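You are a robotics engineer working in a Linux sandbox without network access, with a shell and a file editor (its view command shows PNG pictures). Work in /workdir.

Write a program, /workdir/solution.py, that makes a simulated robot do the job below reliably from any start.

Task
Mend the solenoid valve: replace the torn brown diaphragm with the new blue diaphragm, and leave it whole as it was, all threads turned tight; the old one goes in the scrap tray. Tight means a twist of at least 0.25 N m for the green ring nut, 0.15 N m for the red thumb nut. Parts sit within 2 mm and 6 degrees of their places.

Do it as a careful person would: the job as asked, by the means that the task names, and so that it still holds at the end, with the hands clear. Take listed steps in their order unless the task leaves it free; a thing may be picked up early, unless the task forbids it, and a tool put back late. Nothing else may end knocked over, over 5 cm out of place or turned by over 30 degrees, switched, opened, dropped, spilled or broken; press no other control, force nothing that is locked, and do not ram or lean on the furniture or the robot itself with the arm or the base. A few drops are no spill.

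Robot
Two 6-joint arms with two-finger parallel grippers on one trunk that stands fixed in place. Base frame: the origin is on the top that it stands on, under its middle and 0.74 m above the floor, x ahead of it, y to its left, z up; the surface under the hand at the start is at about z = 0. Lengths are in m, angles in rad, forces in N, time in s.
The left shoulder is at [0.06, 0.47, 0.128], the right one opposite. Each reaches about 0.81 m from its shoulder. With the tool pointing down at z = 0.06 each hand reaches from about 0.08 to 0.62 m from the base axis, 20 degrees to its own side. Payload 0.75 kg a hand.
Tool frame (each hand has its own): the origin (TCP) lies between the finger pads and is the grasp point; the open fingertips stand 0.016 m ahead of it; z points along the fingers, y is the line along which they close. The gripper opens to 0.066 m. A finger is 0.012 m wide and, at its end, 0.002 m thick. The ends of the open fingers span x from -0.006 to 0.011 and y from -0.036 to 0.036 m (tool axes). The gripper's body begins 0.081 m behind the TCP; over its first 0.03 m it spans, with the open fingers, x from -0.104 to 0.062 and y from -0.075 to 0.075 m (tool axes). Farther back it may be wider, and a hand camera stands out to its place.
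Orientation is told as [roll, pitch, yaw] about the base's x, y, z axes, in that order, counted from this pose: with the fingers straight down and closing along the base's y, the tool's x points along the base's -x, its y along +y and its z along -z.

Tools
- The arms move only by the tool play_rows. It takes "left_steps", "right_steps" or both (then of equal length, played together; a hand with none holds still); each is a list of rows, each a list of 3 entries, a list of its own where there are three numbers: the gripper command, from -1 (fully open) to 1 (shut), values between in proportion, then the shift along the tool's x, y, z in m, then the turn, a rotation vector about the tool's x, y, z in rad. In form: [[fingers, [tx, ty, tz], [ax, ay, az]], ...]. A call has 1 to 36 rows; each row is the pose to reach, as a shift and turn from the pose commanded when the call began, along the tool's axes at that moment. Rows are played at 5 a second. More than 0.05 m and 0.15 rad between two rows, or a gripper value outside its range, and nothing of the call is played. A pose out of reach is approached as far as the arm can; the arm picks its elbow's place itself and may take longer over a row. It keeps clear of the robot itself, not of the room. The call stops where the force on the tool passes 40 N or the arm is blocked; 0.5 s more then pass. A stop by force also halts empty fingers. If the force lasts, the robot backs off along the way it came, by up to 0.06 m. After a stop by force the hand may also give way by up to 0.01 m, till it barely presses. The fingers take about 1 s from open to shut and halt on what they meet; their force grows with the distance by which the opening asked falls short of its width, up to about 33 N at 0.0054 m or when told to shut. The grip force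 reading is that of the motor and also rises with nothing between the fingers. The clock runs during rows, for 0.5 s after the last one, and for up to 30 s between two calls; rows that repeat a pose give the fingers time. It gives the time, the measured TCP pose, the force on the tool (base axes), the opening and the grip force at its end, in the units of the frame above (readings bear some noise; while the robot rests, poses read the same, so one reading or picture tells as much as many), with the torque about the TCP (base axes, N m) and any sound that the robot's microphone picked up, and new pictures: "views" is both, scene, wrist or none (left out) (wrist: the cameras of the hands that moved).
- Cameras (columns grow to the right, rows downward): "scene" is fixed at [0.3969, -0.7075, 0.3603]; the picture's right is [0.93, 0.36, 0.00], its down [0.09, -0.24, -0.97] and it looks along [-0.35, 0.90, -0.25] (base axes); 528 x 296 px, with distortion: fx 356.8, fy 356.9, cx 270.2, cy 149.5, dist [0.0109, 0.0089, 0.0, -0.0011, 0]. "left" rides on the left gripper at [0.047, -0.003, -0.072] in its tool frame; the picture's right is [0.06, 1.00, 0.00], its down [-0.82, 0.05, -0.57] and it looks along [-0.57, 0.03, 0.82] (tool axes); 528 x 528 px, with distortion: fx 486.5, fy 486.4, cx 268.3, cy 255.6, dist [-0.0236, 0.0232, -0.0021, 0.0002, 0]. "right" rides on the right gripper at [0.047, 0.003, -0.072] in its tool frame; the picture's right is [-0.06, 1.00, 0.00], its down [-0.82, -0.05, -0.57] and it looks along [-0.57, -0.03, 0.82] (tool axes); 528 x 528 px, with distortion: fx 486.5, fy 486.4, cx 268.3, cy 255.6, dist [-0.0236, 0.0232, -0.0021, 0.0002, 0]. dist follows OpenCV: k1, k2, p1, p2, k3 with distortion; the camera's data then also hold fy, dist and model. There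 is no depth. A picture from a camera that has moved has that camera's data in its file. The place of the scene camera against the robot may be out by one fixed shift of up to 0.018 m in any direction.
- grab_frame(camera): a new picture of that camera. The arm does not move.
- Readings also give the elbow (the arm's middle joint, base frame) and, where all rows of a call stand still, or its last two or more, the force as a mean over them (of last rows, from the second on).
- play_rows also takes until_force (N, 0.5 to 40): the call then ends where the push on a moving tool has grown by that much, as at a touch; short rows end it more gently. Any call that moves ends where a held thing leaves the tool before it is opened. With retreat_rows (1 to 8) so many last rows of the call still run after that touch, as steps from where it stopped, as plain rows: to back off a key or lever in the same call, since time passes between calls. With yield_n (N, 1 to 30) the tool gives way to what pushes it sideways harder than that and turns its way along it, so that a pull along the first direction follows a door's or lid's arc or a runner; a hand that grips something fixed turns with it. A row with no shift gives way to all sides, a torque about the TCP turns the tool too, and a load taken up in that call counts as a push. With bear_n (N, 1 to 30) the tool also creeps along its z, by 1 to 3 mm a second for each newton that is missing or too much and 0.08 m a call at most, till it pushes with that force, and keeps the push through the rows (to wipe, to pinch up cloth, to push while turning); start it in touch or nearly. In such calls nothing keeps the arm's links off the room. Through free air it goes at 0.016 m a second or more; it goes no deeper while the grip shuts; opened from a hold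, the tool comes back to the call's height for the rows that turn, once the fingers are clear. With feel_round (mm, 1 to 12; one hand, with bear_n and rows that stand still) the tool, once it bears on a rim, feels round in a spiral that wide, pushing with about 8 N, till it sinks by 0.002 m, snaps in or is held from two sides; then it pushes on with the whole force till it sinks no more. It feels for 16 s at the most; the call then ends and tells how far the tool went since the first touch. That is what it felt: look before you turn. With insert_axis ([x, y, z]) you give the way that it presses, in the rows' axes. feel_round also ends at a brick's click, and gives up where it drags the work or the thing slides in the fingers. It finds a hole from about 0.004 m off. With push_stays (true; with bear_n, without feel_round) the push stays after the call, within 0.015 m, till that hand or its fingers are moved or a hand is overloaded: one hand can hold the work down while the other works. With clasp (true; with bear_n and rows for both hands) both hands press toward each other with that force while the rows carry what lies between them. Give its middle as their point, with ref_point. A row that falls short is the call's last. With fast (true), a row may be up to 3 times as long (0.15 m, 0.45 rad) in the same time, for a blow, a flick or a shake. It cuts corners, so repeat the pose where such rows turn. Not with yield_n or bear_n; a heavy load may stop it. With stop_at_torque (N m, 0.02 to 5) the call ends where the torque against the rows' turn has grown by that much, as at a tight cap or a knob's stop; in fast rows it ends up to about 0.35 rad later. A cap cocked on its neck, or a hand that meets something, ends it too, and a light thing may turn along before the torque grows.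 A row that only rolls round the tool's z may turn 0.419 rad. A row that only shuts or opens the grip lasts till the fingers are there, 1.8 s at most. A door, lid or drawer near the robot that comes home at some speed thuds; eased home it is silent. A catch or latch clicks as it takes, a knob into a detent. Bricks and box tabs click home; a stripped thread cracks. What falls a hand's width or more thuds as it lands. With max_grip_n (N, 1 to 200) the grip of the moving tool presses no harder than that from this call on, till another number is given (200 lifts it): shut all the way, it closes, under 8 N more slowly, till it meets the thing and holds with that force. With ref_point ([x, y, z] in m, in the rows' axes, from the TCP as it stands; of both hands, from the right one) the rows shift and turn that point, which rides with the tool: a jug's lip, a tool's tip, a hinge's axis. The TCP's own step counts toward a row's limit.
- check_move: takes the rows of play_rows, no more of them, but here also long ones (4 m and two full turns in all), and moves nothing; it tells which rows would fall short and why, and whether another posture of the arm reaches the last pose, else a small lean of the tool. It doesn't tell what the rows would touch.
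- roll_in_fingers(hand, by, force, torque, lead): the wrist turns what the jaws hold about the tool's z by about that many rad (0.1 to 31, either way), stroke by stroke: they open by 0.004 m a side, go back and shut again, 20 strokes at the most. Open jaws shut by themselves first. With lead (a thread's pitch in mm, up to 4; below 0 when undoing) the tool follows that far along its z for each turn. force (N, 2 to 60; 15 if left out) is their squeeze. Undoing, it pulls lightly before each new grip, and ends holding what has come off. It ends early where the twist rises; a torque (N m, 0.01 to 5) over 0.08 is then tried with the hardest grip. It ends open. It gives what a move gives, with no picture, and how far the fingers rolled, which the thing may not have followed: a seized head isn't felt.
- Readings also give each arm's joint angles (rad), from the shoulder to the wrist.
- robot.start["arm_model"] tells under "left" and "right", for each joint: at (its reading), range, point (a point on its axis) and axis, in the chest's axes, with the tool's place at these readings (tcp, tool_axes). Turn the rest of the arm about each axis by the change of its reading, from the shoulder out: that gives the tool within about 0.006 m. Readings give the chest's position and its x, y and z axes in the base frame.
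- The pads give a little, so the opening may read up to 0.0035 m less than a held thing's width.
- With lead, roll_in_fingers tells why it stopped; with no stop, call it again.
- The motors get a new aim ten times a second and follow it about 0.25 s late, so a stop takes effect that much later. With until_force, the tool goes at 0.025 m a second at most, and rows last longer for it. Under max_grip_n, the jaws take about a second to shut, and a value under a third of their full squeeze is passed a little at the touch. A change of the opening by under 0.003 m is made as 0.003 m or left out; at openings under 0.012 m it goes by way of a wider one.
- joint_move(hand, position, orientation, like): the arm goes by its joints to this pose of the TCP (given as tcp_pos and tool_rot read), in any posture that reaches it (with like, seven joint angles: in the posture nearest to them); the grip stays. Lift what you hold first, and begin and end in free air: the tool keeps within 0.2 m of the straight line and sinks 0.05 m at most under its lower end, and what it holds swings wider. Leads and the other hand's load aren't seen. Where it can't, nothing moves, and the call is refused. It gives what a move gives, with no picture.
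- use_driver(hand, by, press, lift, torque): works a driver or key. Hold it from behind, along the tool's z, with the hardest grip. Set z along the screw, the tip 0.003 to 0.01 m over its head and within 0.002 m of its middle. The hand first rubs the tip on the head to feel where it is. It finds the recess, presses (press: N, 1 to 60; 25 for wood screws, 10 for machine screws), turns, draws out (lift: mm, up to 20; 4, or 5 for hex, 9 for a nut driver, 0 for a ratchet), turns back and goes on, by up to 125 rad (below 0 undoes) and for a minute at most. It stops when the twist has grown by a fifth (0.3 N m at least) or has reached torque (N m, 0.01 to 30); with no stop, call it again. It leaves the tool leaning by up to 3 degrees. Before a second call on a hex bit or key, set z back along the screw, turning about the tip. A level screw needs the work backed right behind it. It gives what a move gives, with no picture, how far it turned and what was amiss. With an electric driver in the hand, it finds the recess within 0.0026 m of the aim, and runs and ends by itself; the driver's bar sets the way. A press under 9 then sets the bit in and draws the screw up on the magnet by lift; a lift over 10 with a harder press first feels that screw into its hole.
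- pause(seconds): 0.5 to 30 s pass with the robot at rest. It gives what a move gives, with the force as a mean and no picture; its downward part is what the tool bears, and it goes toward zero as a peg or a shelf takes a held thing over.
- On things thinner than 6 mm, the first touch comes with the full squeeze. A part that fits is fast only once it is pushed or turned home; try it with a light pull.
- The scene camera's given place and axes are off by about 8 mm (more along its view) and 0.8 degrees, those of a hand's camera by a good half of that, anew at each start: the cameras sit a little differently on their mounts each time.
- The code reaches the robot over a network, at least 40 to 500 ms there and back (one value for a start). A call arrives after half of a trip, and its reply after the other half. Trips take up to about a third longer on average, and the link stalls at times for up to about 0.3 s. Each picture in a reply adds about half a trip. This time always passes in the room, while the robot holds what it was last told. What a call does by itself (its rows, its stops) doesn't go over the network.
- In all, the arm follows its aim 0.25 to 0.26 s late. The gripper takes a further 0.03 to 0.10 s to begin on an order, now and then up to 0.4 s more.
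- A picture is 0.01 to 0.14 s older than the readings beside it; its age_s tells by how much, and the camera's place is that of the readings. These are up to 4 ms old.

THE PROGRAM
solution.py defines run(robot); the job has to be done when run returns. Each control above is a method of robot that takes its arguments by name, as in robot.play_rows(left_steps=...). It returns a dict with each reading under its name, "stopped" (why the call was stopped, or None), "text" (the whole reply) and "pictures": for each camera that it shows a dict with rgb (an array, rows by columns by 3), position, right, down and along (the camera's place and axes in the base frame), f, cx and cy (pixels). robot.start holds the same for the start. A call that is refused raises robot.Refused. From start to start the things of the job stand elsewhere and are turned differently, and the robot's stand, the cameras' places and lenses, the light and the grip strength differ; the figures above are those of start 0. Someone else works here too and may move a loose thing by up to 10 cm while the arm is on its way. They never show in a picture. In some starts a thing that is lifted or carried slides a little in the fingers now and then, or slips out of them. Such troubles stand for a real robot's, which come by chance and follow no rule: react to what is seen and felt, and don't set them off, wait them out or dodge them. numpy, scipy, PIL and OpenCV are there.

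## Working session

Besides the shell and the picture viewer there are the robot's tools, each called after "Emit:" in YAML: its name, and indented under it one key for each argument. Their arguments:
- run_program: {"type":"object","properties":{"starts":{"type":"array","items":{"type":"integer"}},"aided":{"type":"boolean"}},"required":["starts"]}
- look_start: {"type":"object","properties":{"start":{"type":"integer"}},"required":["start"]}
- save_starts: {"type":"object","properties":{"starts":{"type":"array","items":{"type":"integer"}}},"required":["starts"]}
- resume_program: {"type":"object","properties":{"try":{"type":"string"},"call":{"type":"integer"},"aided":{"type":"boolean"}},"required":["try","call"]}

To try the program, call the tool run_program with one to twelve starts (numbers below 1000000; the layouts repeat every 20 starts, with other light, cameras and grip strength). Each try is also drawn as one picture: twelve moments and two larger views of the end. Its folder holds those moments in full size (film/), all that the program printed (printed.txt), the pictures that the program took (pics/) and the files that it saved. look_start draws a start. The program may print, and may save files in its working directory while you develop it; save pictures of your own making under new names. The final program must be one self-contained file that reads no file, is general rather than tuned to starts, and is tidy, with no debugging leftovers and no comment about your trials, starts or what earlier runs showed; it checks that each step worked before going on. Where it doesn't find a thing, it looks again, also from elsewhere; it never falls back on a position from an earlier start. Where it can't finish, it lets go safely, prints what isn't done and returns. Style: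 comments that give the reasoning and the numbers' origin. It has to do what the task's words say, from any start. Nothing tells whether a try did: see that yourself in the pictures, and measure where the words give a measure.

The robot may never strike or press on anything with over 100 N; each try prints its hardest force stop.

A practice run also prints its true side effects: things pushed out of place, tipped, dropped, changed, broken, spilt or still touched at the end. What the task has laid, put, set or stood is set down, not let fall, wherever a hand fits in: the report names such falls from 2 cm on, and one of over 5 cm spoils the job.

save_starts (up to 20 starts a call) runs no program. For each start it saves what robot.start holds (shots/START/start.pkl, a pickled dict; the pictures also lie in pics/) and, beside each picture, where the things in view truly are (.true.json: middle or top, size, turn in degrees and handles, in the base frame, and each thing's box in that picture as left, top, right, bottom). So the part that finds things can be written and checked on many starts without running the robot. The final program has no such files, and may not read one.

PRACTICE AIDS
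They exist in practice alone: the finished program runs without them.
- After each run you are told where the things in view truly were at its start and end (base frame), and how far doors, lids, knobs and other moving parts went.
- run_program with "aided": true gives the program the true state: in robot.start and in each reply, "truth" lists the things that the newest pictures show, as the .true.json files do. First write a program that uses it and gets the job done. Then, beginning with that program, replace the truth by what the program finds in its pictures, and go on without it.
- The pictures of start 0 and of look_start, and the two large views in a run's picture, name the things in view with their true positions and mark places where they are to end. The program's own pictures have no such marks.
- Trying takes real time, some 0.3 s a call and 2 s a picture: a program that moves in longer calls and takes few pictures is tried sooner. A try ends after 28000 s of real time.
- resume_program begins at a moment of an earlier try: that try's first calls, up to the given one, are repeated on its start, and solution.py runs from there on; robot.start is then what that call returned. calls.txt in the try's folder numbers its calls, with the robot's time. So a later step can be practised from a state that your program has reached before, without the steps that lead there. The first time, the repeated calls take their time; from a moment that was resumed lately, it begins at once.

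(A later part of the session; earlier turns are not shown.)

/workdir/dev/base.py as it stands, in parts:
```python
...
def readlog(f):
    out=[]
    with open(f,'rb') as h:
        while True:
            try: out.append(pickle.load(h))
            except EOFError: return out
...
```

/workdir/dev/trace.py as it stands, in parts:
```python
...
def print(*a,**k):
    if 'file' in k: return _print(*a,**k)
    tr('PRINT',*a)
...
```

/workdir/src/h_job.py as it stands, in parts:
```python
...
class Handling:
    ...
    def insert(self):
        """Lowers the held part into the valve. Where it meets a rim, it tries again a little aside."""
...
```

```bash
cd /workdir && cat mk sm dev/trace.py dev/main.py dev/fv.py dev/ed.py dev/viz.py dev/sv3.py; ls runs | tail -40
```

```text
#!/bin/bash
# mk            -> traced whole run;  mk run state step [last] -> resume
cd /workdir
if [ -z "$1" ]; then cat src/*.py dev/trace.py dev/main.py > solution.py
else cat src/*.py dev/trace.py > solution.py; cat >> solution.py <<F
def run(robot):
    def body(r):
        J=load(r,'$(ls -d /workdir/runs/$1* | head -1)',$2)
        for _,step,*a in J.steps()[$3:$4]: step(*a)
    traced(robot,body)
F
fi
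python3 -m py_compile solution.py
if [ -n "$1" ]; then d=$(ls -d runs/$1* | head -1); echo "try=$d call=$(( $(tail -1 $d/calls.txt | grep -o '[0-9]*' | head -1) - $(grep ^END $d/trace.txt | cut -d' ' -f2) + $2 ))"; fi
#!/bin/bash
# one summary per run
for d in /workdir/runs/$1*; do echo "## $(basename $d)"; grep "PRINT\|STOPPED\|TEXT\|END\|found\|False\|Error\|Trouble" $d/trace.txt | grep -v "torque grew\|raise " | sed 's/; the commanded pose.*//' | cut -c1-${W:-150} | head -${N:-12}; done
import pickle,os,time,traceback,sys
np.set_printoptions(precision=2,suppress=True,linewidth=220)
TR=open('trace.txt','w')
def tr(*a): print(*a,file=TR,flush=True)
_print=print
def print(*a,**k):
    if 'file' in k: return _print(*a,**k)
    tr('PRINT',*a)
class Log:
    def __init__(s,robot):
        s.r=robot; s.start=robot.start; s.Refused=robot.Refused; s.f=open('log.pkl','wb'); s.n=0; s.last=robot.start; s.t=0
        pickle.dump(('start',{},robot.start),s.f); s.f.flush()
    def __getattr__(s,name):
        if name.startswith('__'): raise AttributeError(name)
        def f(**k):
            o=getattr(s.r,name)(**k)
            s.n+=1; s.last=o; s.t=o.get('time_s',s.t)
            pickle.dump((name,k,o),s.f); s.f.flush()
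            if o.get('stopped'): tr('STOPPED',s.n,o['stopped'])
            extra=[l for l in o['text'].split('\n') if not l.startswith(('time_s','left_','right_','chest','taken','pictures','left joints','right joints','stops so','stopped'))]
            if extra: tr('TEXT',s.n,extra)
            return o
        return f
TN={'valve head':'bonnet','spring':'spring'}
def true_of(name):
    for t in LOG.last.get('truth',[]):
        if TN.get(name,name) in t['name'] and t.get('centre') is not None:
            return 'TRUE %d %d foot %d yaw %d tilt %s'%(round(t['centre'][0]*1e3),round(t['centre'][1]*1e3),round(t['foot_top_z'][0]*1e3),t['yaw'],t.get('tilt'))
    return ''
def ps(T): return '%.1f %.1f %.1f yaw %.0f lean %.1f'%(*T[:3,3],heading(T)/DEG,lean(T)/DEG)
FITS=open('fits.pkl','wb'); LASTFIT=[None]; NFIT=[0]
def install():
    g=globals(); fs=fit_shape
    def plain(s): return s.__dict__
    def logged(shape,guess,spread,views,reaches,start=None):
        f=fs(shape,guess,spread,views,reaches,start); LASTFIT[0]=(f,shape,guess,spread,views,reaches); return f
    g['fit_shape']=logged
    ids={}
    def ref(s):
        if id(s) not in ids: ids[id(s)]=(len(ids),s); pickle.dump(('shape',ids[id(s)][0],plain(s)),FITS)
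        return ids[id(s)][0]
    def keep(tag):
        f,shape,guess,spread,views,reaches=LASTFIT[0]; NFIT[0]+=1
        pickle.dump(('fit',NFIT[0],dict(tag=tag,shape=ref(shape),guess=guess,spread=spread,reaches=reaches,pose=f.pose,score=f.score,views=[(p.n,p.hand.side,p.hand.gains,c,[(ref(s),T) for s,T in o]) for p,c,o in views])),FITS); FITS.flush()
        return '#%d %.2f/%d'%(NFIT[0],f.score,f.count)
    si=Shot.__init__
    def init(s,hand): si(s,hand); s.n=LOG.n
    Shot.__init__=init
    def after(cls,name,fn,before=None):
        o=getattr(cls,name,None)
        if o is None: return
        def w(self,*a,**k):
            if before: before(self,*a,**k)
            r=o(self,*a,**k)
            if fn: fn(self,r,*a,**k)
            return r
        setattr(cls,name,w)
    def cal(W,r,shot,start=None):
        f,_,guess=LASTFIT[0][:3]
        if f.count>=40: d=to_vector(inverse(guess)@f.pose); tr(LOG.n,'  cal',shot.hand.side,keep('cal'),d[:3].round(1),(d[3:]/DEG).round(1),'valve',W.state[:2].round(1))
    after(World,'calibrate',cal)
    def rel(W,T): return ps(pose(V0[:3,3],(0,0,heading(V0)))@inverse(W.valve())@T)
    after(World,'measure',lambda W,r,t,*a,**k:tr(LOG.n,' measure',t.name,r,keep(t.name),rel(W,LASTFIT[0][0].pose),true_of(t.name)))
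    after(Handling,'regard',lambda J,r:J.hand.held and tr(LOG.n,' regard',keep('held'),J.hand.in_hand[:3,3].round(1),(J.hand.in_hand[:2,2]/DEG).round(1),'w %.1f'%J.hand.arm.width,rel(J.world,J.hand.pose()@J.hand.in_hand),true_of(J.hand.held.name)))
    after(Handling,'press',lambda J,r,goal,*a,**k:tr(LOG.n,' press',r,J.hand.miss(goal).round(1),J.hand.arm.reply[J.hand.side+'_ft_force'],true_of(J.hand.held.name)))
    after(Handling,'find',lambda J,r,t,*a,**k:tr(LOG.n,' found',t.name,rel(J.world,J.world.pose_of(t)),true_of(t.name)))
    after(Hand,'settle',lambda h,r,goal,*a,**k:tr(LOG.n,' settle',h.miss(goal).round(1)))
    def mark(name):
        def f(J,*a,**k):
            tr(LOG.n,'==',name,*[getattr(x,'name',x) for x in a if not callable(x)],'t',LOG.t,J.hand and J.hand.side,'cpu %.0f'%time.process_time())
            if name not in ('pick','set_down','find','insert'): save(J,'s%d'%LOG.n)
        return f
    for n in ('undo_ring','park','scrap','fit_in','do_up_ring','do_up_thumb_nut','pick','set_down','find','insert','stand_up'): after(Job,n,None,mark(n))
def save(J,name):
    W=J.world
    d=dict(state=W.state,cov=W.covariance,bare=W.bare,room=W.room,hand=J.hand and J.hand.side,order=[h.side for h in getattr(J,'hands',[])],places=[t.place for t in W.things],
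      hands=[dict(mount=h.mount,last_look=h.last_look,gains=h.gains,in_hand=h.in_hand,held=h.held and W.things.index(h.held),arm={k:v for k,v in h.arm.__dict__.items() if k not in('robot','reply')}) for h in W.hands])
    pickle.dump(d,open('st_'+name+'.pkl','wb'))
def load(robot,run,n):
    global V0
    import glob
    for f in sorted(glob.glob('/workdir/runs/*_'+run.split('_')[-1]+'/log.pkl'))[::-1]:
        robot.start=pickle.load(open(f,'rb'))[2]
        if robot.start['time_s']==0: break
    setv0(robot.start); J=Job(robot); W=J.world; d=pickle.load(open(run+'/st_s%d.pkl'%n,'rb'))
    W.state[:]=d['state']; W.covariance=d['cov']; W.bare=d['bare']; W.room=d['room']; H={h.side:h for h in W.hands}; J.hand=H.get(d['hand']); J.hands=[H[s] for s in d['order']]
    for t,p in zip(W.things,d['places']): t.place=p
    for h,e in zip(W.hands,d['hands']):
        h.arm.__dict__.update(e.pop('arm')); h.__dict__.update(e); h.held=W.things[e['held']] if e['held'] else None
    if W.ring.place is None: W.slide_ring(W.head,-5 if W.head.place is None else 4 if W.head.place[2,3]>50 else 0)
    return J
V0=np.eye(4)
def setv0(start):
    global V0
    for t in start.get('truth',[]):
        if 'ring' in t['name'] and 'green' in t['name']: V0=pose((t['centre'][0]*1e3,t['centre'][1]*1e3,0),(0,0,t['yaw']*DEG))
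def traced(robot,body):
    global LOG
    LOG=Log(robot); setv0(robot.start); install()
    try: body(LOG)
    except Exception as e: tr(traceback.format_exc()); _print('FAILED',LOG.n,repr(e))
    tr('END',LOG.n,LOG.t,'cpu %.0f'%time.process_time())
def run(robot): traced(robot,lambda r:Job(r).run())
"fv.py run id id ... : draws logged fits"
from viz import *
def loadfits(run):
    run=run if os.path.isdir(run) else glob.glob('/workdir/runs/'+run+'*')[0]
    L=readlog(run+'/log.pkl'); SH={}; F={}
    for kind,i,d in readlog(run+'/fits.pkl'):
        if kind=='shape': SH[i]=Shape(); SH[i].__dict__.update(d)
        else: F[i]=d
    def get(i):
        d=dict(F[i]); d['shape']=SH[d['shape']]; d['n']=d['views'][0][0]; d['truth']={t['name']:t for t in L[d['n']][2].get('truth',[])}
        d['views']=[(Picture(L[n][2]['pictures'][h],g),c,[(SH[s],T) for s,T in o]) for n,h,g,c,o in d['views']]; return d
    return F,get,L
def drawfit(d,key='pose',k=0.9,v=0,crop=None,text=''):
    p,c,o=d['views'][v]
    return draw(p,[(s,inverse(c)@T) for s,T in [(d['shape'],d[key])]+o],[0],k=k,crop=crop,text='%s %s n%d %.2f'%(text,d['tag'],d['n'],d['score']))
if __name__=='__main__':
    F,get,L=loadfits(sys.argv[1]); A=sys.argv[2:]; k=0.9 if len(A)<=6 else 0.68
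    show([draw(Picture(*L[int(a[1:])][2]['pictures'].values()),[],k=k,text=a) if a[0]=='n' else drawfit(get(int(a.strip('g'))),'guess' if 'g' in a else 'pose',k,text=a) for a in A],min(3,len(A)) if len(A)<=6 else 4)
def sub(f,a,b):
    f='/workdir/src/'+f if '/' not in f else f
    s=open(f).read(); assert s.count(a)==1,(f,s.count(a),a); open(f,'w').write(s.replace(a,b))
def between(f,a,b,new):
    f='/workdir/src/'+f if '/' not in f else f
    s=open(f).read(); i=s.index(a); j=s.index(b,i+1) if b else len(s); open(f,'w').write(s[:i]+new+s[j:])
import sys,glob,pickle,os
os.environ["OMP_NUM_THREADS"]=os.environ["OPENBLAS_NUM_THREADS"]="1"
sys.path.insert(0,'/workdir/dev')
import base
from base import readlog
for f in sorted(glob.glob('/workdir/src/*.py')): exec(compile(open(f).read(),f,'exec'))
def draw(pic,scene,which=None,k=1.5,reach=4,crop=None,text=None):
    im=(255*(np.clip(pic.rgb,0,255)/255)**0.75).astype(np.uint8)[:,:,::-1]
    im=cv2.resize(im,None,fx=k,fy=k,interpolation=cv2.INTER_CUBIC)
    for i in (range(len(scene)) if which is None else which):
        e=Edges(pic,*scene[i],scene[:i]+scene[i+1:],reach)
        ok=((e.weight>0.25)&(abs(e.offset)<1.6)).any(1)
        for p,o in zip(e.pixels,ok): cv2.circle(im,tuple(np.rint(((p+0.5)*k-0.5)*16).astype(int)),16,(0,255,0) if o else (255,0,255),-1,cv2.LINE_AA,4)
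    if pic.size[0]==pic.size[1]: im=im[::-1,::-1]
    im=np.ascontiguousarray(im)
    if crop: im=np.ascontiguousarray(im[int(crop[1]*k):int(crop[1]*k)+int(crop[3]*k),int(crop[0]*k):int(crop[0]*k)+int(crop[2]*k)])
    if text: cv2.putText(im,text,(4,14),0,0.5,(0,255,255),1)
    return im
def show(ims,cols=3,f='/workdir/tmp/a.png'):
    ims=list(ims)
    while len(ims)%cols: ims.append(np.zeros_like(ims[0]))
    cv2.imwrite(f,np.vstack([np.hstack(ims[i:i+cols]) for i in range(0,len(ims),cols)]))
def toolpose(o,h): return pose(1000*np.array(o[h+'_tcp_pos']),base.rpy2R(o[h+'_tool_rot']))
def shots(run):
    out=[];last=None
    for n,(name,k,o) in enumerate(readlog(run+'/log.pkl')):
        if 'left_tcp_pos' in o: last=o
        for h,c in o.get('pictures',{}).items():
            if h!='scene': out.append(dict(n=n,h=h,pic=Picture(c),o=last,truth=o.get('truth'),q=base.joints(last,h),tool=toolpose(last,h),w=1000*last[h+'_width']))
    return out
def bundle(make,P,free,items,iters=3,reach=4,prior=3.0,verbose=True):
    "items: dicts with pic,T (shape in camera), others(fn), spread; refines the sizes P and each pose"
    for it in range(iters):
        S=make(P); Sd=[make({**P,k:P[k]+1e-3}) for k in free]
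        H=np.eye(len(free))/prior**2; g=np.zeros(len(free)); sc=[]
        for I in items:
            f=fit_shape(S,I['T'],I['spread'],[(I['pic'],np.eye(4),I['fing'])],(reach,)); I['T']=f.pose; I['fit']=f; sc.append(f.score)
            e=Edges(I['pic'],S,I['T'],I['fing'],reach)
            if e.count<20: continue
            eye=inverse(I['T'])[:3,3]; p0=S.outline(eye)[0]
            A=[]
            for s in Sd:
                p1=s.outline(eye)[0]
                A.append((((p1-p0)[e.index]/1e-3)*e.jacobian[:,:3]).sum(1) if len(p1)==len(p0) else np.zeros(e.count))
            A=np.array(A).T
            sh=e.weight*np.exp(-0.5*(e.offset/(reach/2.5))**2); sh/=sh.sum(1,keepdims=True)+0.1
            w=sh.sum(1); r=(sh*e.offset).sum(1); J=e.jacobian
            Hp=J.T@(J*w[:,None])+np.diag(1/(np.array(I['spread'])+1e-6)**2); B=A.T@(J*w[:,None])
            H+=A.T@(A*w[:,None])-B@np.linalg.solve(Hp,B.T); g+=A.T@r-B@np.linalg.solve(Hp,J.T@r)
        d=np.linalg.solve(H,g)
        for k,x in zip(free,d): P[k]+=x
        if verbose: print('iter',it,'score %.3f min %.2f'%(np.mean(sc),min(sc)),'max step %.2f'%abs(d).max())
    return P
def fmt(P): return ', '.join('%s=%.2f'%kv for kv in P.items())
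def notes(run):
    L=readlog(run+'/log.pkl'); N=pickle.load(open(run+'/notes.pkl','rb'))
    for n in N:
        o=L[n['n']][2]; n['pic']=Picture(o['pictures'][n['h']]); n['truth']={t['name']:t for t in o.get('truth',[])}
        n['fing']=[(make_fingers(w),inverse(n['cam'])@T) for T,w in n['hands'].values()]
    return N
from viz import *
import time
np.set_printoptions(precision=2,suppress=True,linewidth=200)
ring,head=make_ring(),make_head()
valve=Thing('valve',joined([(make_bench(),np.eye(4)),(ring.shape,raised(56)),(head.shape,raised(61))]),'green',68)
things=[valve,make_tray(),make_diaphragm('new','blue')]
ims=[];col={}
for s in map(int,sys.argv[1:]):
    S=shots('/workdir/runs/031_start%d'%s); t0=time.time()
    out={t.name:[] for t in things}
    for h in ('left','right'):
        X=[x for x in S[2:] if x['h']==h]; V=[(x['pic'],x['pic'].told_pose,[(make_fingers(66),x['tool'])]) for x in X]
        g=np.stack(np.meshgrid(np.arange(60,300,10),np.arange(-400,400,10),0),-1)[:,:,0]
        c=[]
        for p,cam,_ in V:
            px=p.project(apply(inverse(cam),g)); c.append(p.sample(px)[p.inside(px)])
        c=np.vstack(c); c=c[np.argsort(np.linalg.norm((tone(c)-np.median(tone(c),0)),axis=1))[:len(c)//3]]; gains=PALETTE[0]/c.mean(0)
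        for v in V:
            v[0].rgb*=gains; C=Canvas(v)
            for t in things:
                f=C.search(t,lambda p:0.0,(0,))
                if f:
                    out[t.name].append('%s(%d %d %d y%d %.2f %d g%.2f)'%(h[0],*f.pose[:3,3],heading(f.pose)/DEG,f.score,f.count,f.gain))
                    d,st=cast([(t.shape,inverse(v[1])@f.pose)],C.rays.reshape(-1,3)); ok=d<C.depth.ravel()
                    for k in set(st[ok]): col.setdefault((t.name,list(COLOURS)[k]),[]).append(np.median(v[0].rgb[1::3,1::3].reshape(-1,3)[ok&(st==k)],0))
    print(s,'%.0fs'%(time.time()-t0))
    for k,o in out.items(): print('  ',k,*o)
for k,c in col.items(): print(k,np.median(c,0).round(),tone(np.array(c)).std(0))
012_start1
013_start1
014_start1
015_start1
016_start1
017_start1
018_start1
019_start1
020_start1
021_start1
022_start1
023_start1
024_start1
025_start1
026_start1
027_start1
028_start1
029_start1
030_start1
031_start0
031_start1
031_start2
031_start3
031_start4
031_start5
031_start6
031_start7
031_start8
031_start9
032_start3
033_start3
034_start3
035_start3
036_start3
037_start0
037_start2
037_start4
037_start5
037_start6
037_start7
```

```bash
cd /workdir && ls runs/037_start0 runs/037_start0/* | head -50; head -60 runs/037_start0/trace.txt | cut -c1-220
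```

```text
runs/037_start0/calls.txt
runs/037_start0/film.png
runs/037_start0/fits.pkl
runs/037_start0/log.pkl
runs/037_start0/printed.txt
runs/037_start0/solution.py
runs/037_start0/st_s25.pkl
runs/037_start0/trace.txt

runs/037_start0:
calls.txt
film
film.png
fits.pkl
log.pkl
pics
printed.txt
solution.py
st_s25.pkl
trace.txt

runs/037_start0/film:
00_0s.png
01_12s.png
02_19s.png
03_30s.png
04_37s.png
05_61s.png
06_66s.png
07_78s.png
08_84s.png
09_96s.png
10_101s.png
11_110s.png

runs/037_start0/pics:
000_left.json
000_left.png
000_right.json
000_right.png
000_scene.json
000_scene.png
008_left.json
008_left.png
010_left.json
010_left.png
013_left.json
013_left.png
015_left.json
015_left.png
25   cal left #1 0.78/380 [7.3 2.7 6.8] [ 2.3 -3.1  0.5] valve [157.1 -13.4]
25   cal left #2 0.71/494 [ -7.9  -0.9 -11.9] [ 0.2  0.5 -0.2] valve [195.3   2.7]
25   cal left #3 0.83/156 [ 1.4 -6.3 -4.1] [-0.9  0.4 -0.5] valve [192.4  11.1]
25   cal right #4 0.67/419 [-12.2  54.9   9.1] [ 1.   1.8 -6. ] valve [192.4  11.1]
25   cal right #5 0.67/577 [-3.8 50.1 -1.9] [ 0.6 -0.1 -5.9] valve [192.4  11.1]
25 == undo_ring t 43.2 right cpu 17
28   cal right #6 0.12/280 [-9.5 -7.6  8.4] [-0.2  0.8  3.2] valve [192.4  11.1]
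30   cal right #7 0.07/284 [  1.5   5.2 -18.1] [-0.3  1.5 -0.8] valve [192.4  11.1]
32   cal right #8 0.04/242 [-0.6  2.6  5.6] [-0.  -0.1 -0.2] valve [192.4  11.1]
46  settle [0.7 1.4 2.4]
STOPPED 52 stopped in row 2 (right hand): the force on the tool passed its limit at 40 N (the readings are from after the stop); the commanded pose is now the measured one
Traceback (most recent call last):
  File "solution.py", line 1431, in traced
    try: body(LOG)
         ~~~~^^^^^
  File "solution.py", line 1434, in <lambda>
    def run(robot): traced(robot,lambda r:Job(r).run())
                                          ~~~~~~~~~~^^
  File "solution.py", line 1329, in run
    step(*arguments)
    ~~~~^^^^^^^^^^^^
  File "solution.py", line 1385, in w
    r=o(self,*a,**k)
  File "solution.py", line 1261, in undo_ring
    self.stroke(-STROKE, 0.3)
    ~~~~~~~~~~~^^^^^^^^^^^^^^
  File "solution.py", line 1236, in stroke
    hand.centre(self.at_ring(turn))
    ~~~~~~~~~~~^^^^^^^^^^^^^^^^^^^^
  File "solution.py", line 771, in centre
    self.shift(-0.7 * np.clip(miss, -4, 4))
    ~~~~~~~~~~^^^^^^^^^^^^^^^^^^^^^^^^^^^^^
  File "solution.py", line 740, in shift
    self.move(pose(by) @ self.aim(), speed=speed)
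    ~~~~~~~~~^^^^^^^^^^^^^^^^^^^^^^^^^^^^^^^^^^^^
  File "solution.py", line 737, in move
    self.check(self.arm.follow(path, fast=True))
    ~~~~~~~~~~^^^^^^^^^^^^^^^^^^^^^^^^^^^^^^^^^^
  File "solution.py", line 721, in check
    raise Trouble(stopped)
<run_path>.Trouble: stopped in row 2 (right hand): the force on the tool passed its limit at 40 N (the readings are from after the stop); the commanded pose is now the measured one

END 53 110.0 cpu 18
```

```bash
cd /workdir/dev && python3 fv.py 037_start0 1 2 3 4 5 n28
```

```text
(no output)
```

View /workdir/tmp/a.png

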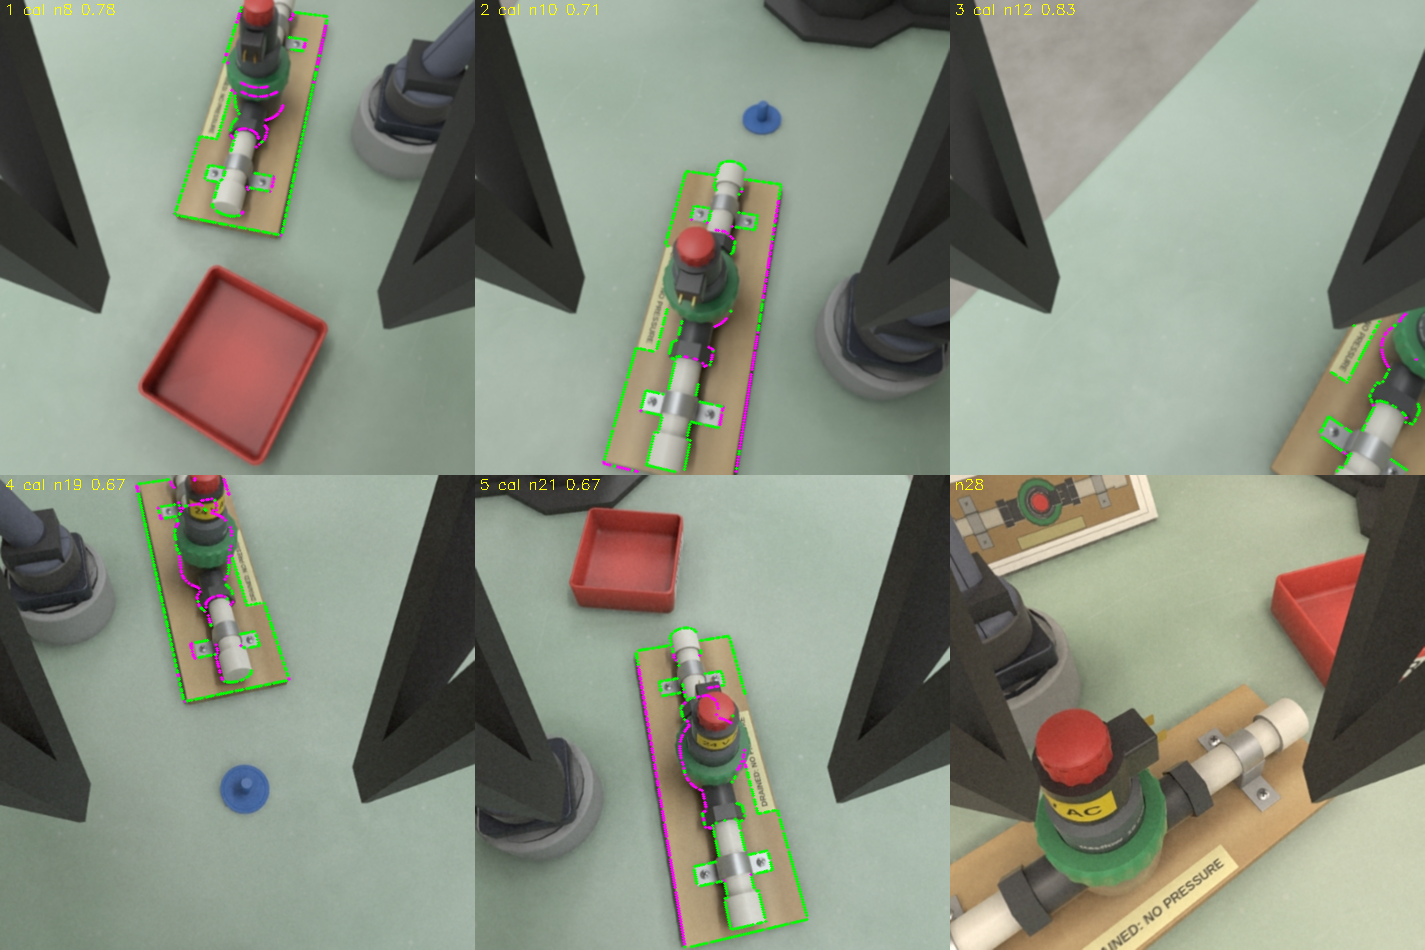

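```bash
cd /workdir; for s in 2 4 5 6 7; do echo "## $s"; grep -m9 " cal " runs/037_start$s/trace.txt | cut -c1-110; done; grep -n "==" runs/037_start6/trace.txt | cut -c1-80 | head -40
```

```text
## 2
25   cal left #1 0.87/353 [0.1 0.1 0.1] [-2.1 -0.9 -0. ] valve [198.   52.8]
25   cal left #2 0.94/398 [0.  2.2 1.8] [ 0.  -0.1 -0.1] valve [198.8  51.1]
25   cal right #3 0.91/286 [ 13.6   8.2 -10.8] [ 1.7 -2.   1. ] valve [200.4  51.4]
25   cal right #4 0.93/356 [-1.1  2.5 -0.7] [-0.   0.1  0.2] valve [200.   51.5]
25   cal right #5 0.71/356 [-1.5  2.1  2.2] [-0.   0.2 -0.4] valve [200.   51.8]
29   cal left #6 1.00/259 [-0.  -0.7 -0.9] [-0.2  0.1 -0.2] valve [200.4  51.5]
31   cal left #7 0.72/306 [ 1.3 -0.7 -0.1] [-0.  -0.3  0. ] valve [200.5  51.7]
33   cal left #8 0.80/220 [ 0.  -0.6 -0.1] [ 0.1  0.  -0. ] valve [200.2  51.8]
43   cal left #9 0.82/110 [ 0.6 -0.3  0.9] [0.  0.  0.4] valve [200.7  51.2]
## 4
25   cal left #1 0.91/251 [-0.3 -0.4 -5.8] [ 1.9  1.4 -0. ] valve [287.8 147.4]
25   cal left #2 0.95/467 [1.9 7.6 1.3] [0.4 0.  0. ] valve [286.5 141. ]
25   cal right #3 0.87/330 [-15.1  25.2   7.3] [2.3 0.3 1. ] valve [293.8 148.5]
25   cal right #4 0.97/401 [-1.5 -0.3 -0.4] [-0.   0.   0.1] valve [295.  149.4]
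29   cal left #5 0.99/273 [-0.6  0.2 -0.3] [-0.2  0.2 -0.1] valve [295.3 148.9]
31   cal left #6 0.73/314 [ 0.9 -1.2  0.3] [-0.2 -0.1  0.1] valve [295.6 148.7]
33   cal left #7 0.79/217 [ 0.1 -0.2 -0.3] [ 0.   0.  -0.1] valve [295.3 148.8]
47   cal left #8 0.82/111 [ 0.3 -0.3  0.3] [-0.1  0.1  0.3] valve [295.7 148.5]
52   cal left #11 0.82/116 [-0.   0.2 -0.2] [-0.  0.  0.] valve [295.7 148.6]
## 5
25   cal left #1 0.93/229 [-0.3 -0.7  8.5] [-1.  -2.5 -0.2] valve [303.2 154. ]
25   cal left #2 0.85/235 [-0.9 -5.6  1.1] [-0.  -0.1 -0.5] valve [299.2 153. ]
25   cal left #3 0.96/436 [ 0.2  0.6 -0.4] [-0.1 -0.1 -0. ] valve [300.8 154.9]
25   cal right #4 0.87/351 [ 4.7 -5.8 -2. ] [ 1.5 -2.   3.5] valve [306.5 159.3]
25   cal right #5 0.90/388 [ 8.8 -1.3 -0.9] [0.2 0.  0.2] valve [300.2 154.1]
29   cal left #6 0.99/286 [-1.1 -0.2 -0.6] [-0.1 -0.1  0.2] valve [300.3 154.5]
31   cal left #7 0.79/314 [ 0.6 -1.1  0.6] [-0.1 -0.1  0.1] valve [300.4 154.5]
33   cal left #8 0.76/248 [-0.1 -0.4 -0.5] [-0. -0. -0.] valve [300.2 154.6]
44   cal left #9 0.72/162 [-0.1  0.1  0.3] [-0.   0.1  0.2] valve [300.5 154.5]
## 6
25   cal left #1 0.95/371 [ 0.1 -0.  -2. ] [-1.5  0.2  0. ] valve [86.8 -2. ]
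25   cal left #2 0.94/516 [-0.8 -3.2 -0.3] [-0.1  0.2  0. ] valve [87.  -1.9]
25   cal right #3 0.85/397 [-15.4 -10.2  -9.9] [ 1.4  2.  -1.7] valve [92.  -1.8]
25   cal right #4 0.96/425 [0.7 3.2 0.3] [ 0.1 -0.   0.2] valve [93.8 -1.3]
28   cal right #5 0.98/289 [-0.3 -0.5 -0.3] [ 0.3 -0.1 -0.7] valve [94.9 -1.5]
30   cal right #6 0.86/293 [-0.1  0.5  0.3] [ 0.3 -0.   0. ] valve [95.3 -1.6]
32   cal right #7 0.84/224 [-0.  -1.2 -0. ] [ 0.   0.  -0.1] valve [95.6 -1.7]
42   cal right #8 0.76/130 [-0.4 -0.4  0.2] [0.1 0.  0.1] valve [95.7 -1.5]
48   cal right #11 0.79/142 [0.3 0.1 0.1] [-0.  -0.   0.1] valve [95.7 -1.4]
## 7
25   cal left #1 0.89/280 [-0.7 -0.1 -0.9] [-4.1 -0.9  0. ] valve [210.5 -39.3]
25   cal left #2 0.91/373 [ 0.8 -4.9  2.3] [-0.3 -0.1 -0.3] valve [210.4 -44. ]
25   cal right #3 0.81/398 [  3.6 -43.9  -1.5] [-4.   0.6 -1.5] valve [197.6 -47.9]
25   cal right #4 0.95/388 [ 0.9  3.2 -3.9] [-0.1 -0.   0.2] valve [196.5 -51.6]
28   cal right #5 0.73/328 [-1.9 -0.8 -0.1] [-0.2  0.4 -0.1] valve [197.3 -51.6]
30   cal right #6 0.97/316 [-0.4 -0.7  0. ] [-0.4  0.2  0.1] valve [198.1 -51.9]
32   cal right #7 0.95/284 [ 0.1 -0.3 -0.1] [ 0.  -0.   0.1] valve [197.9 -51.7]
45   cal right #8 0.85/206 [-0.1 -0.5 -0.1] [-0.  -0.1  0.3] valve [197.4 -51.6]
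55   cal right #11 0.90/236 [-0.3  0.3  0.1] [ 0.   0.1 -0.1] valve [197.4 -51.6]
5:25 == undo_ring t 33.6 right cpu 15
46:107 == park valve head t 157.5 right cpu 19
47:107 == pick valve head t 157.5 right cpu 19
51:117 == set_down [210.  -5.   0.] t 171.9 right cpu 20
57:126 == park spring t 183.7 right cpu 20
58:126 == pick spring t 183.7 right cpu 20
62:136 == set_down [205. -95.   0.] t 197.8 right cpu 21
67:146 == park white backing plate t 211.2 right cpu 21
68:146 == pick white backing plate t 211.2 right cpu 21
72:156 == set_down [270. -75.   0.] t 225.4 right cpu 21
76:166 == scrap t 238.8 right cpu 22
77:167 == pick torn brown diaphragm t 243.4 left cpu 22
83:184 == set_down [ 87.35 247.22   4.  ] t 268.9 left cpu 23
90:195 == fit_in new blue diaphragm t 284.9 left cpu 23
91:196 == pick new blue diaphragm t 289.0 right cpu 23
95:206 == insert t 303.4 right cpu 24
108:229 == fit_in white backing plate t 332.6 right cpu 25
109:229 == pick white backing plate t 332.6 right cpu 25
112:239 == insert t 346.9 right cpu 25
122:260 == pick white backing plate t 373.7 right cpu 27
126:270 == insert t 388.4 right cpu 27
136:291 == pick white backing plate t 413.9 right cpu 28
140:301 == insert t 428.5 right cpu 29
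153:328 == fit_in spring t 461.3 right cpu 30
154:328 == pick spring t 461.3 right cpu 30
158:338 == insert t 476.0 right cpu 30
171:368 == fit_in valve head t 514.0 right cpu 32
172:368 == pick valve head t 514.0 right cpu 32
176:378 == insert t 528.0 right cpu 32
186:396 == do_up_ring t 551.5 right cpu 34
226:508 == do_up_thumb_nut t 742.8 right cpu 38
```

```bash
cd /workdir; sed -n 108,152p runs/037_start6/trace.txt | cut -c1-170; python3 - <<'E'
import sys; sys.path.insert(0,'dev')
from base import readlog
for r in ('031_start0','037_start0'):
    L=readlog('runs/'+r+'/log.pkl'); print([n[:4]+('' if n=='start' else (k.get('camera') or k.get('hand') or list(k)[0])[0]) for n,k,o in L[:30]])
E
```

```text
229 == fit_in white backing plate t 332.6 right cpu 25
229 == pick white backing plate t 332.6 right cpu 25
232  measure white backing plate True #79 0.99/172 268.2 -72.7 0.3 yaw 90 lean 0.2 TRUE 268 -74 foot 0 yaw 90 tilt 0
237  settle [ 0.4  0.2 -0.3]
239 == insert t 346.9 right cpu 25
241   cal right #80 0.96/253 [ 0.2 -0.1 -0. ] [-0.1 -0.1 -0. ] valve [98.8 -3.2]
241  regard #81 0.83/149 [ 1.4 -0.  18.9] [-0.4  0.1] w 19.2 100.1 -1.5 118.0 yaw 90 lean 0.7 TRUE 100 -2 foot 118 yaw 90 tilt 0
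245  settle [-0.2  0.2  0.7]
246   cal right #82 0.93/287 [-0.3 -0.3 -0.1] [-0.  0.  0.] valve [98.9 -3.2]
246  regard #83 0.92/168 [ 1.4 -0.  18.6] [0.2 0.1] w 19.2 99.4 0.4 89.2 yaw 90 lean 0.8 TRUE 99 0 foot 89 yaw 90 tilt 1
253  press True [ 0.9  0.3 -0.6] [1.1, 7.0, 11.6] TRUE 100 0 foot 61 yaw 90 tilt 0
258   cal right #84 0.91/527 [-0.3 -0.7 -0.1] [-0.1  0.  -0.1] valve [98.9 -3.2]
260   cal right #85 0.87/491 [-0.4 -0.3  0.8] [ 0.   0.2 -0. ] valve [99.  -3.1]
260  measure white backing plate True #86 0.90/194 101.7 0.1 61.1 yaw 90 lean 0.8 TRUE 102 0 foot 61 yaw 91 tilt 0
260 == pick white backing plate t 373.7 right cpu 27
263   cal right #87 0.94/489 [ 0.1  0.3 -0.3] [-0.1 -0.   0. ] valve [99.  -3.2]
263  measure white backing plate True #88 1.00/123 101.7 0.8 60.2 yaw 90 lean 0.5 TRUE 102 0 foot 61 yaw 91 tilt 0
268  settle [-0.3 -0.1  0.2]
270 == insert t 388.4 right cpu 27
272   cal right #89 0.94/252 [ 0.1 -0.2 -0. ] [-0.1 -0.1 -0. ] valve [99.  -3.2]
272  regard #90 0.83/148 [-0.  -0.  18.4] [0.3 0.1] w 19.1 99.8 -1.2 115.3 yaw 90 lean 0.9 TRUE 100 -2 foot 115 yaw 90 tilt 1
276  settle [ 0.  -0.4  0.4]
277   cal right #91 0.92/289 [-0.6 -0.2 -0. ] [-0.1  0.   0. ] valve [99.1 -3.1]
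277  regard #92 0.99/163 [-0.1 -0.1 18.4] [0.6 0.1] w 19.1 99.8 0.1 88.4 yaw 90 lean 0.2 TRUE 100 0 foot 88 yaw 90 tilt 0
284  press True [ 0.4  0.8 -0.8] [2.6, 9.2, 12.3] TRUE 100 0 foot 60 yaw 90 tilt 0
289   cal right #93 0.91/532 [ 0.2 -1.  -0.1] [-0.1 -0.  -0.1] valve [99.2 -3.1]
291   cal right #94 0.86/494 [-0.2 -0.4  1. ] [-0.1  0.2 -0.1] valve [99.2 -3. ]
291  measure white backing plate True #95 0.82/184 101.7 0.4 60.8 yaw 90 lean 1.1 TRUE 102 0 foot 61 yaw 90 tilt 0
291 == pick white backing plate t 413.9 right cpu 28
294   cal right #96 0.94/480 [ 0.   0.2 -0.5] [-0.  -0.   0.1] valve [99.3 -3. ]
294  measure white backing plate True #97 1.00/126 101.7 1.2 60.1 yaw 90 lean 0.8 TRUE 102 0 foot 61 yaw 90 tilt 0
299  settle [ 0.   0.1 -0. ]
301 == insert t 428.5 right cpu 29
303   cal right #98 0.95/252 [ 0.1 -0.  -0. ] [-0.1 -0.  -0. ] valve [99.3 -3. ]
303  regard #99 0.78/148 [ 0.6 -0.1 19.3] [0.  0.6] w 19.2 100.2 -0.2 118.4 yaw 90 lean 0.8 TRUE 100 -1 foot 118 yaw 90 tilt 1
307  settle [-0.4  0.4 -0.2]
308   cal right #100 0.92/287 [-0.4 -0.3 -0.1] [-0.  0. -0.] valve [99.3 -3. ]
308  regard #101 0.99/155 [ 0.6 -0.1 19.2] [0.4 0.5] w 19.2 99.3 0.8 88.1 yaw 90 lean 0.4 TRUE 99 0 foot 88 yaw 90 tilt 0
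313  settle [-0.3  0.  -0.3]
314   cal right #102 0.92/289 [ 0.1  0.1 -0.1] [ 0. -0.  0.] valve [99.3 -3. ]
314  regard #103 0.99/166 [ 0.6 -0.1 19.1] [0.6 0.4] w 19.2 99.7 -0.1 87.8 yaw 90 lean 0.2 TRUE 100 -1 foot 88 yaw 90 tilt 1
321  press True [ 0.3 -1.1 -0.4] [2.6, 9.2, 13.0] TRUE 100 -1 foot 60 yaw 90 tilt 0
326   cal right #104 0.92/542 [-0.1 -0.7  0.1] [-0.1 -0.  -0.1] valve [99.4 -3. ]
328   cal right #105 0.87/496 [-0.4 -0.5  0.9] [-0.1  0.2 -0. ] valve [99.4 -2.9]
328  measure white backing plate True #106 0.95/189 100.1 -1.2 61.0 yaw 90 lean 0.4 TRUE 100 -1 foot 61 yaw 90 tilt 0
['star', 'joinl', 'playl', 'joinr', 'playr', 'playl', 'grabl', 'playl', 'grabl', 'playl', 'grabl', 'playl', 'grabl', 'playl', 'grabl', 'playl', 'playr', 'grabr', 'playr', 'grabr', 'playr', 'grabr', 'playr', 'grabr', 'playr', 'grabr', 'playr']
['star', 'joinl', 'playl', 'joinr', 'playr', 'playl', 'grabl', 'playl', 'grabl', 'playl', 'grabl', 'playl', 'grabl', 'playl', 'grabl', 'playl', 'playr', 'grabr', 'playr', 'grabr', 'playr', 'grabr', 'playr', 'grabr', 'playr', 'grabr', 'playr', 'playr', 'grabr', 'playr']
```

```bash
cd /workdir; grep -h "PRINT tight" runs/03[2-7]*/trace.txt | cut -c1-230; for s in 2 4 6 7; do grep "measure valve head" runs/037_start$s/trace.txt | tail -1;  grep "measure green" runs/037_start$s/trace.txt | awk '{printf "%s:%s/%s ", $8,$11,$20} END{print ""}' | sed 's/\/[0-9]*:/:/g'; done; sed -n 1,200p runs/037_start5/trace.txt | grep "measure spring" | cut -c1-150
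```

```text
PRINT tight [0.01 0.05 0.06 0.05] [0.   0.19 0.3  0.4  0.46 0.51]
PRINT tight [ 0.04 -0.01  0.03  0.02] [0.   0.27 0.31]
PRINT tight [0.05 0.08 0.06 0.05] [0.   0.13 0.29 0.42 0.44 0.52 0.58]
PRINT tight [0.06 0.04 0.07 0.02] [0.   0.25 0.28 0.26 0.34 0.35]
PRINT tight [-0.01  0.01  0.02  0.  ] [0.   0.2  0.41 0.59 0.57]
PRINT tight [0.04 0.03 0.09 0.08] [0.   0.02 0.17 0.3  0.29]
PRINT tight [0.04 0.03 0.02 0.05] [0.   0.19 0.35 0.37 0.43 0.45 0.58 0.55]
PRINT tight [0.04 0.07 0.02 0.06] [0.   0.13 0.33 0.29]
PRINT tight [ 0.    0.11 -0.02  0.08] [0.   0.21 0.31 0.41 0.45 0.47]
PRINT tight [0.01 0.05 0.08 0.04] [0.   0.19 0.16 0.27 0.13 0.19 0.18 0.22 0.33 0.4 ]
460  measure valve head True #153 0.71/204 200.1 50.5 60.7 yaw -89 lean 0.2 TRUE 200 51 foot 61 yaw -89 tilt 0
0.52:56.1/57 0.49:57.3/58 0.47:59.0/59 0.47:59.7/59 0.43:60.2/60 0.57:61.5/61 0.53:62.0/62 0.51:62.7/63 0.47:63.7/64 0.56:64.8/65 0.52:65.0/65 0.46:65.0/65 0.54:63.6/64 0.57:62.9/63 0.45:62.0/62 0.52:61.0/62 0.54:60.2/61 0.52:59.5/60 0.50:59.0/59 0.50:58.3/58 0.46:57.0/57 0.45:56.4/56 0.46:56.2/56 
451  measure valve head True #144 0.74/232 299.7 150.5 60.9 yaw -89 lean 0.2 TRUE 300 150 foot 61 yaw -90 tilt 0
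0.58:56.1/57 0.59:57.2/58 0.65:58.3/59 0.65:59.5/59 0.58:59.9/60 0.64:61.2/61 0.58:61.6/62 0.56:62.6/63 0.64:63.5/64 0.67:64.6/65 0.63:64.9/65 0.61:64.8/65 0.64:63.9/64 0.58:62.9/63 0.56:61.7/62 0.59:60.7/62 0.60:60.9/61 0.55:60.4/60 0.55:58.6/59 0.58:58.9/58 0.60:58.0/57 0.51:56.7/56 0.68:56.7/56 
494  measure valve head True #162 0.74/222 100.0 0.1 61.1 yaw 91 lean 0.7 TRUE 100 0 foot 61 yaw 90 tilt 0
0.58:57.6/57 0.58:58.6/58 0.52:59.1/59 0.43:59.8/59 0.49:60.7/60 0.54:61.1/61 0.53:62.1/62 0.58:63.0/63 0.46:63.7/64 0.57:65.1/65 0.57:65.5/65 0.62:65.3/65 0.52:64.1/64 0.59:63.3/63 0.62:62.3/63 0.61:62.1/62 0.54:61.5/61 0.50:60.5/60 0.54:59.5/59 0.52:59.0/58 0.56:57.7/57 0.55:57.0/57 0.58:55.7/56 
565  measure valve head False #162 0.35/184 200.1 -50.2 60.7 yaw -91 lean 0.6 TRUE 200 -49 foot 61 yaw -90 tilt 0
0.63:57.8/57 0.64:58.4/58 0.70:58.9/58 0.54:60.3/59 0.62:60.7/60 0.66:61.3/61 0.67:62.3/62 0.60:62.6/63 0.62:63.7/64 0.61:64.5/64 0.61:65.5/65 0.61:65.3/65 0.60:64.7/64 0.64:63.2/63 0.63:62.3/62 0.64:61.6/62 0.62:60.9/61 0.62:59.6/60 0.61:58.4/59 0.56:57.8/58 0.64:57.3/57 0.66:56.2/56 0.63:56.0/56 
137  measure spring True #52 1.00/52 300.0 149.9 74.4 yaw -90 lean 0.0 TRUE 300 150 foot 74 yaw -90 tilt 0
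154  measure spring True #55 0.90/118 191.7 240.1 0.4 yaw -90 lean 0.5 TRUE 191 240 foot 0 yaw -90 tilt 0
293  measure spring True #89 0.89/120 191.7 239.8 0.5 yaw -90 lean 0.5 TRUE 191 240 foot 0 yaw -90 tilt 0
323  measure spring False #96 0.41/46 299.5 150.0 73.8 yaw -90 lean 0.3 TRUE 300 150 foot 74 yaw -90 tilt 0
326  measure spring True #98 0.82/51 299.6 149.9 74.3 yaw -90 lean 0.1 TRUE 300 150 foot 74 yaw -90 tilt 0
381  measure spring False #111 0.45/49 300.7 149.8 74.0 yaw -90 lean 0.3 TRUE 301 150 foot 74 yaw -90 tilt 0
384  measure spring True #113 0.78/51 300.7 149.6 74.2 yaw -90 lean 0.1 TRUE 301 150 foot 74 yaw -90 tilt 0
427  measure spring False #124 0.37/59 299.9 148.6 74.0 yaw -91 lean 0.5 TRUE 300 148 foot 74 yaw -90 tilt 0
430  measure spring True #126 0.71/70 300.2 148.3 74.5 yaw -91 lean 0.5 TRUE 300 148 foot 74 yaw -90 tilt 0
467  measure spring False #135 0.40/47 299.7 149.6 73.4 yaw -91 lean 0.4 TRUE 300 150 foot 74 yaw -90 tilt 0
```

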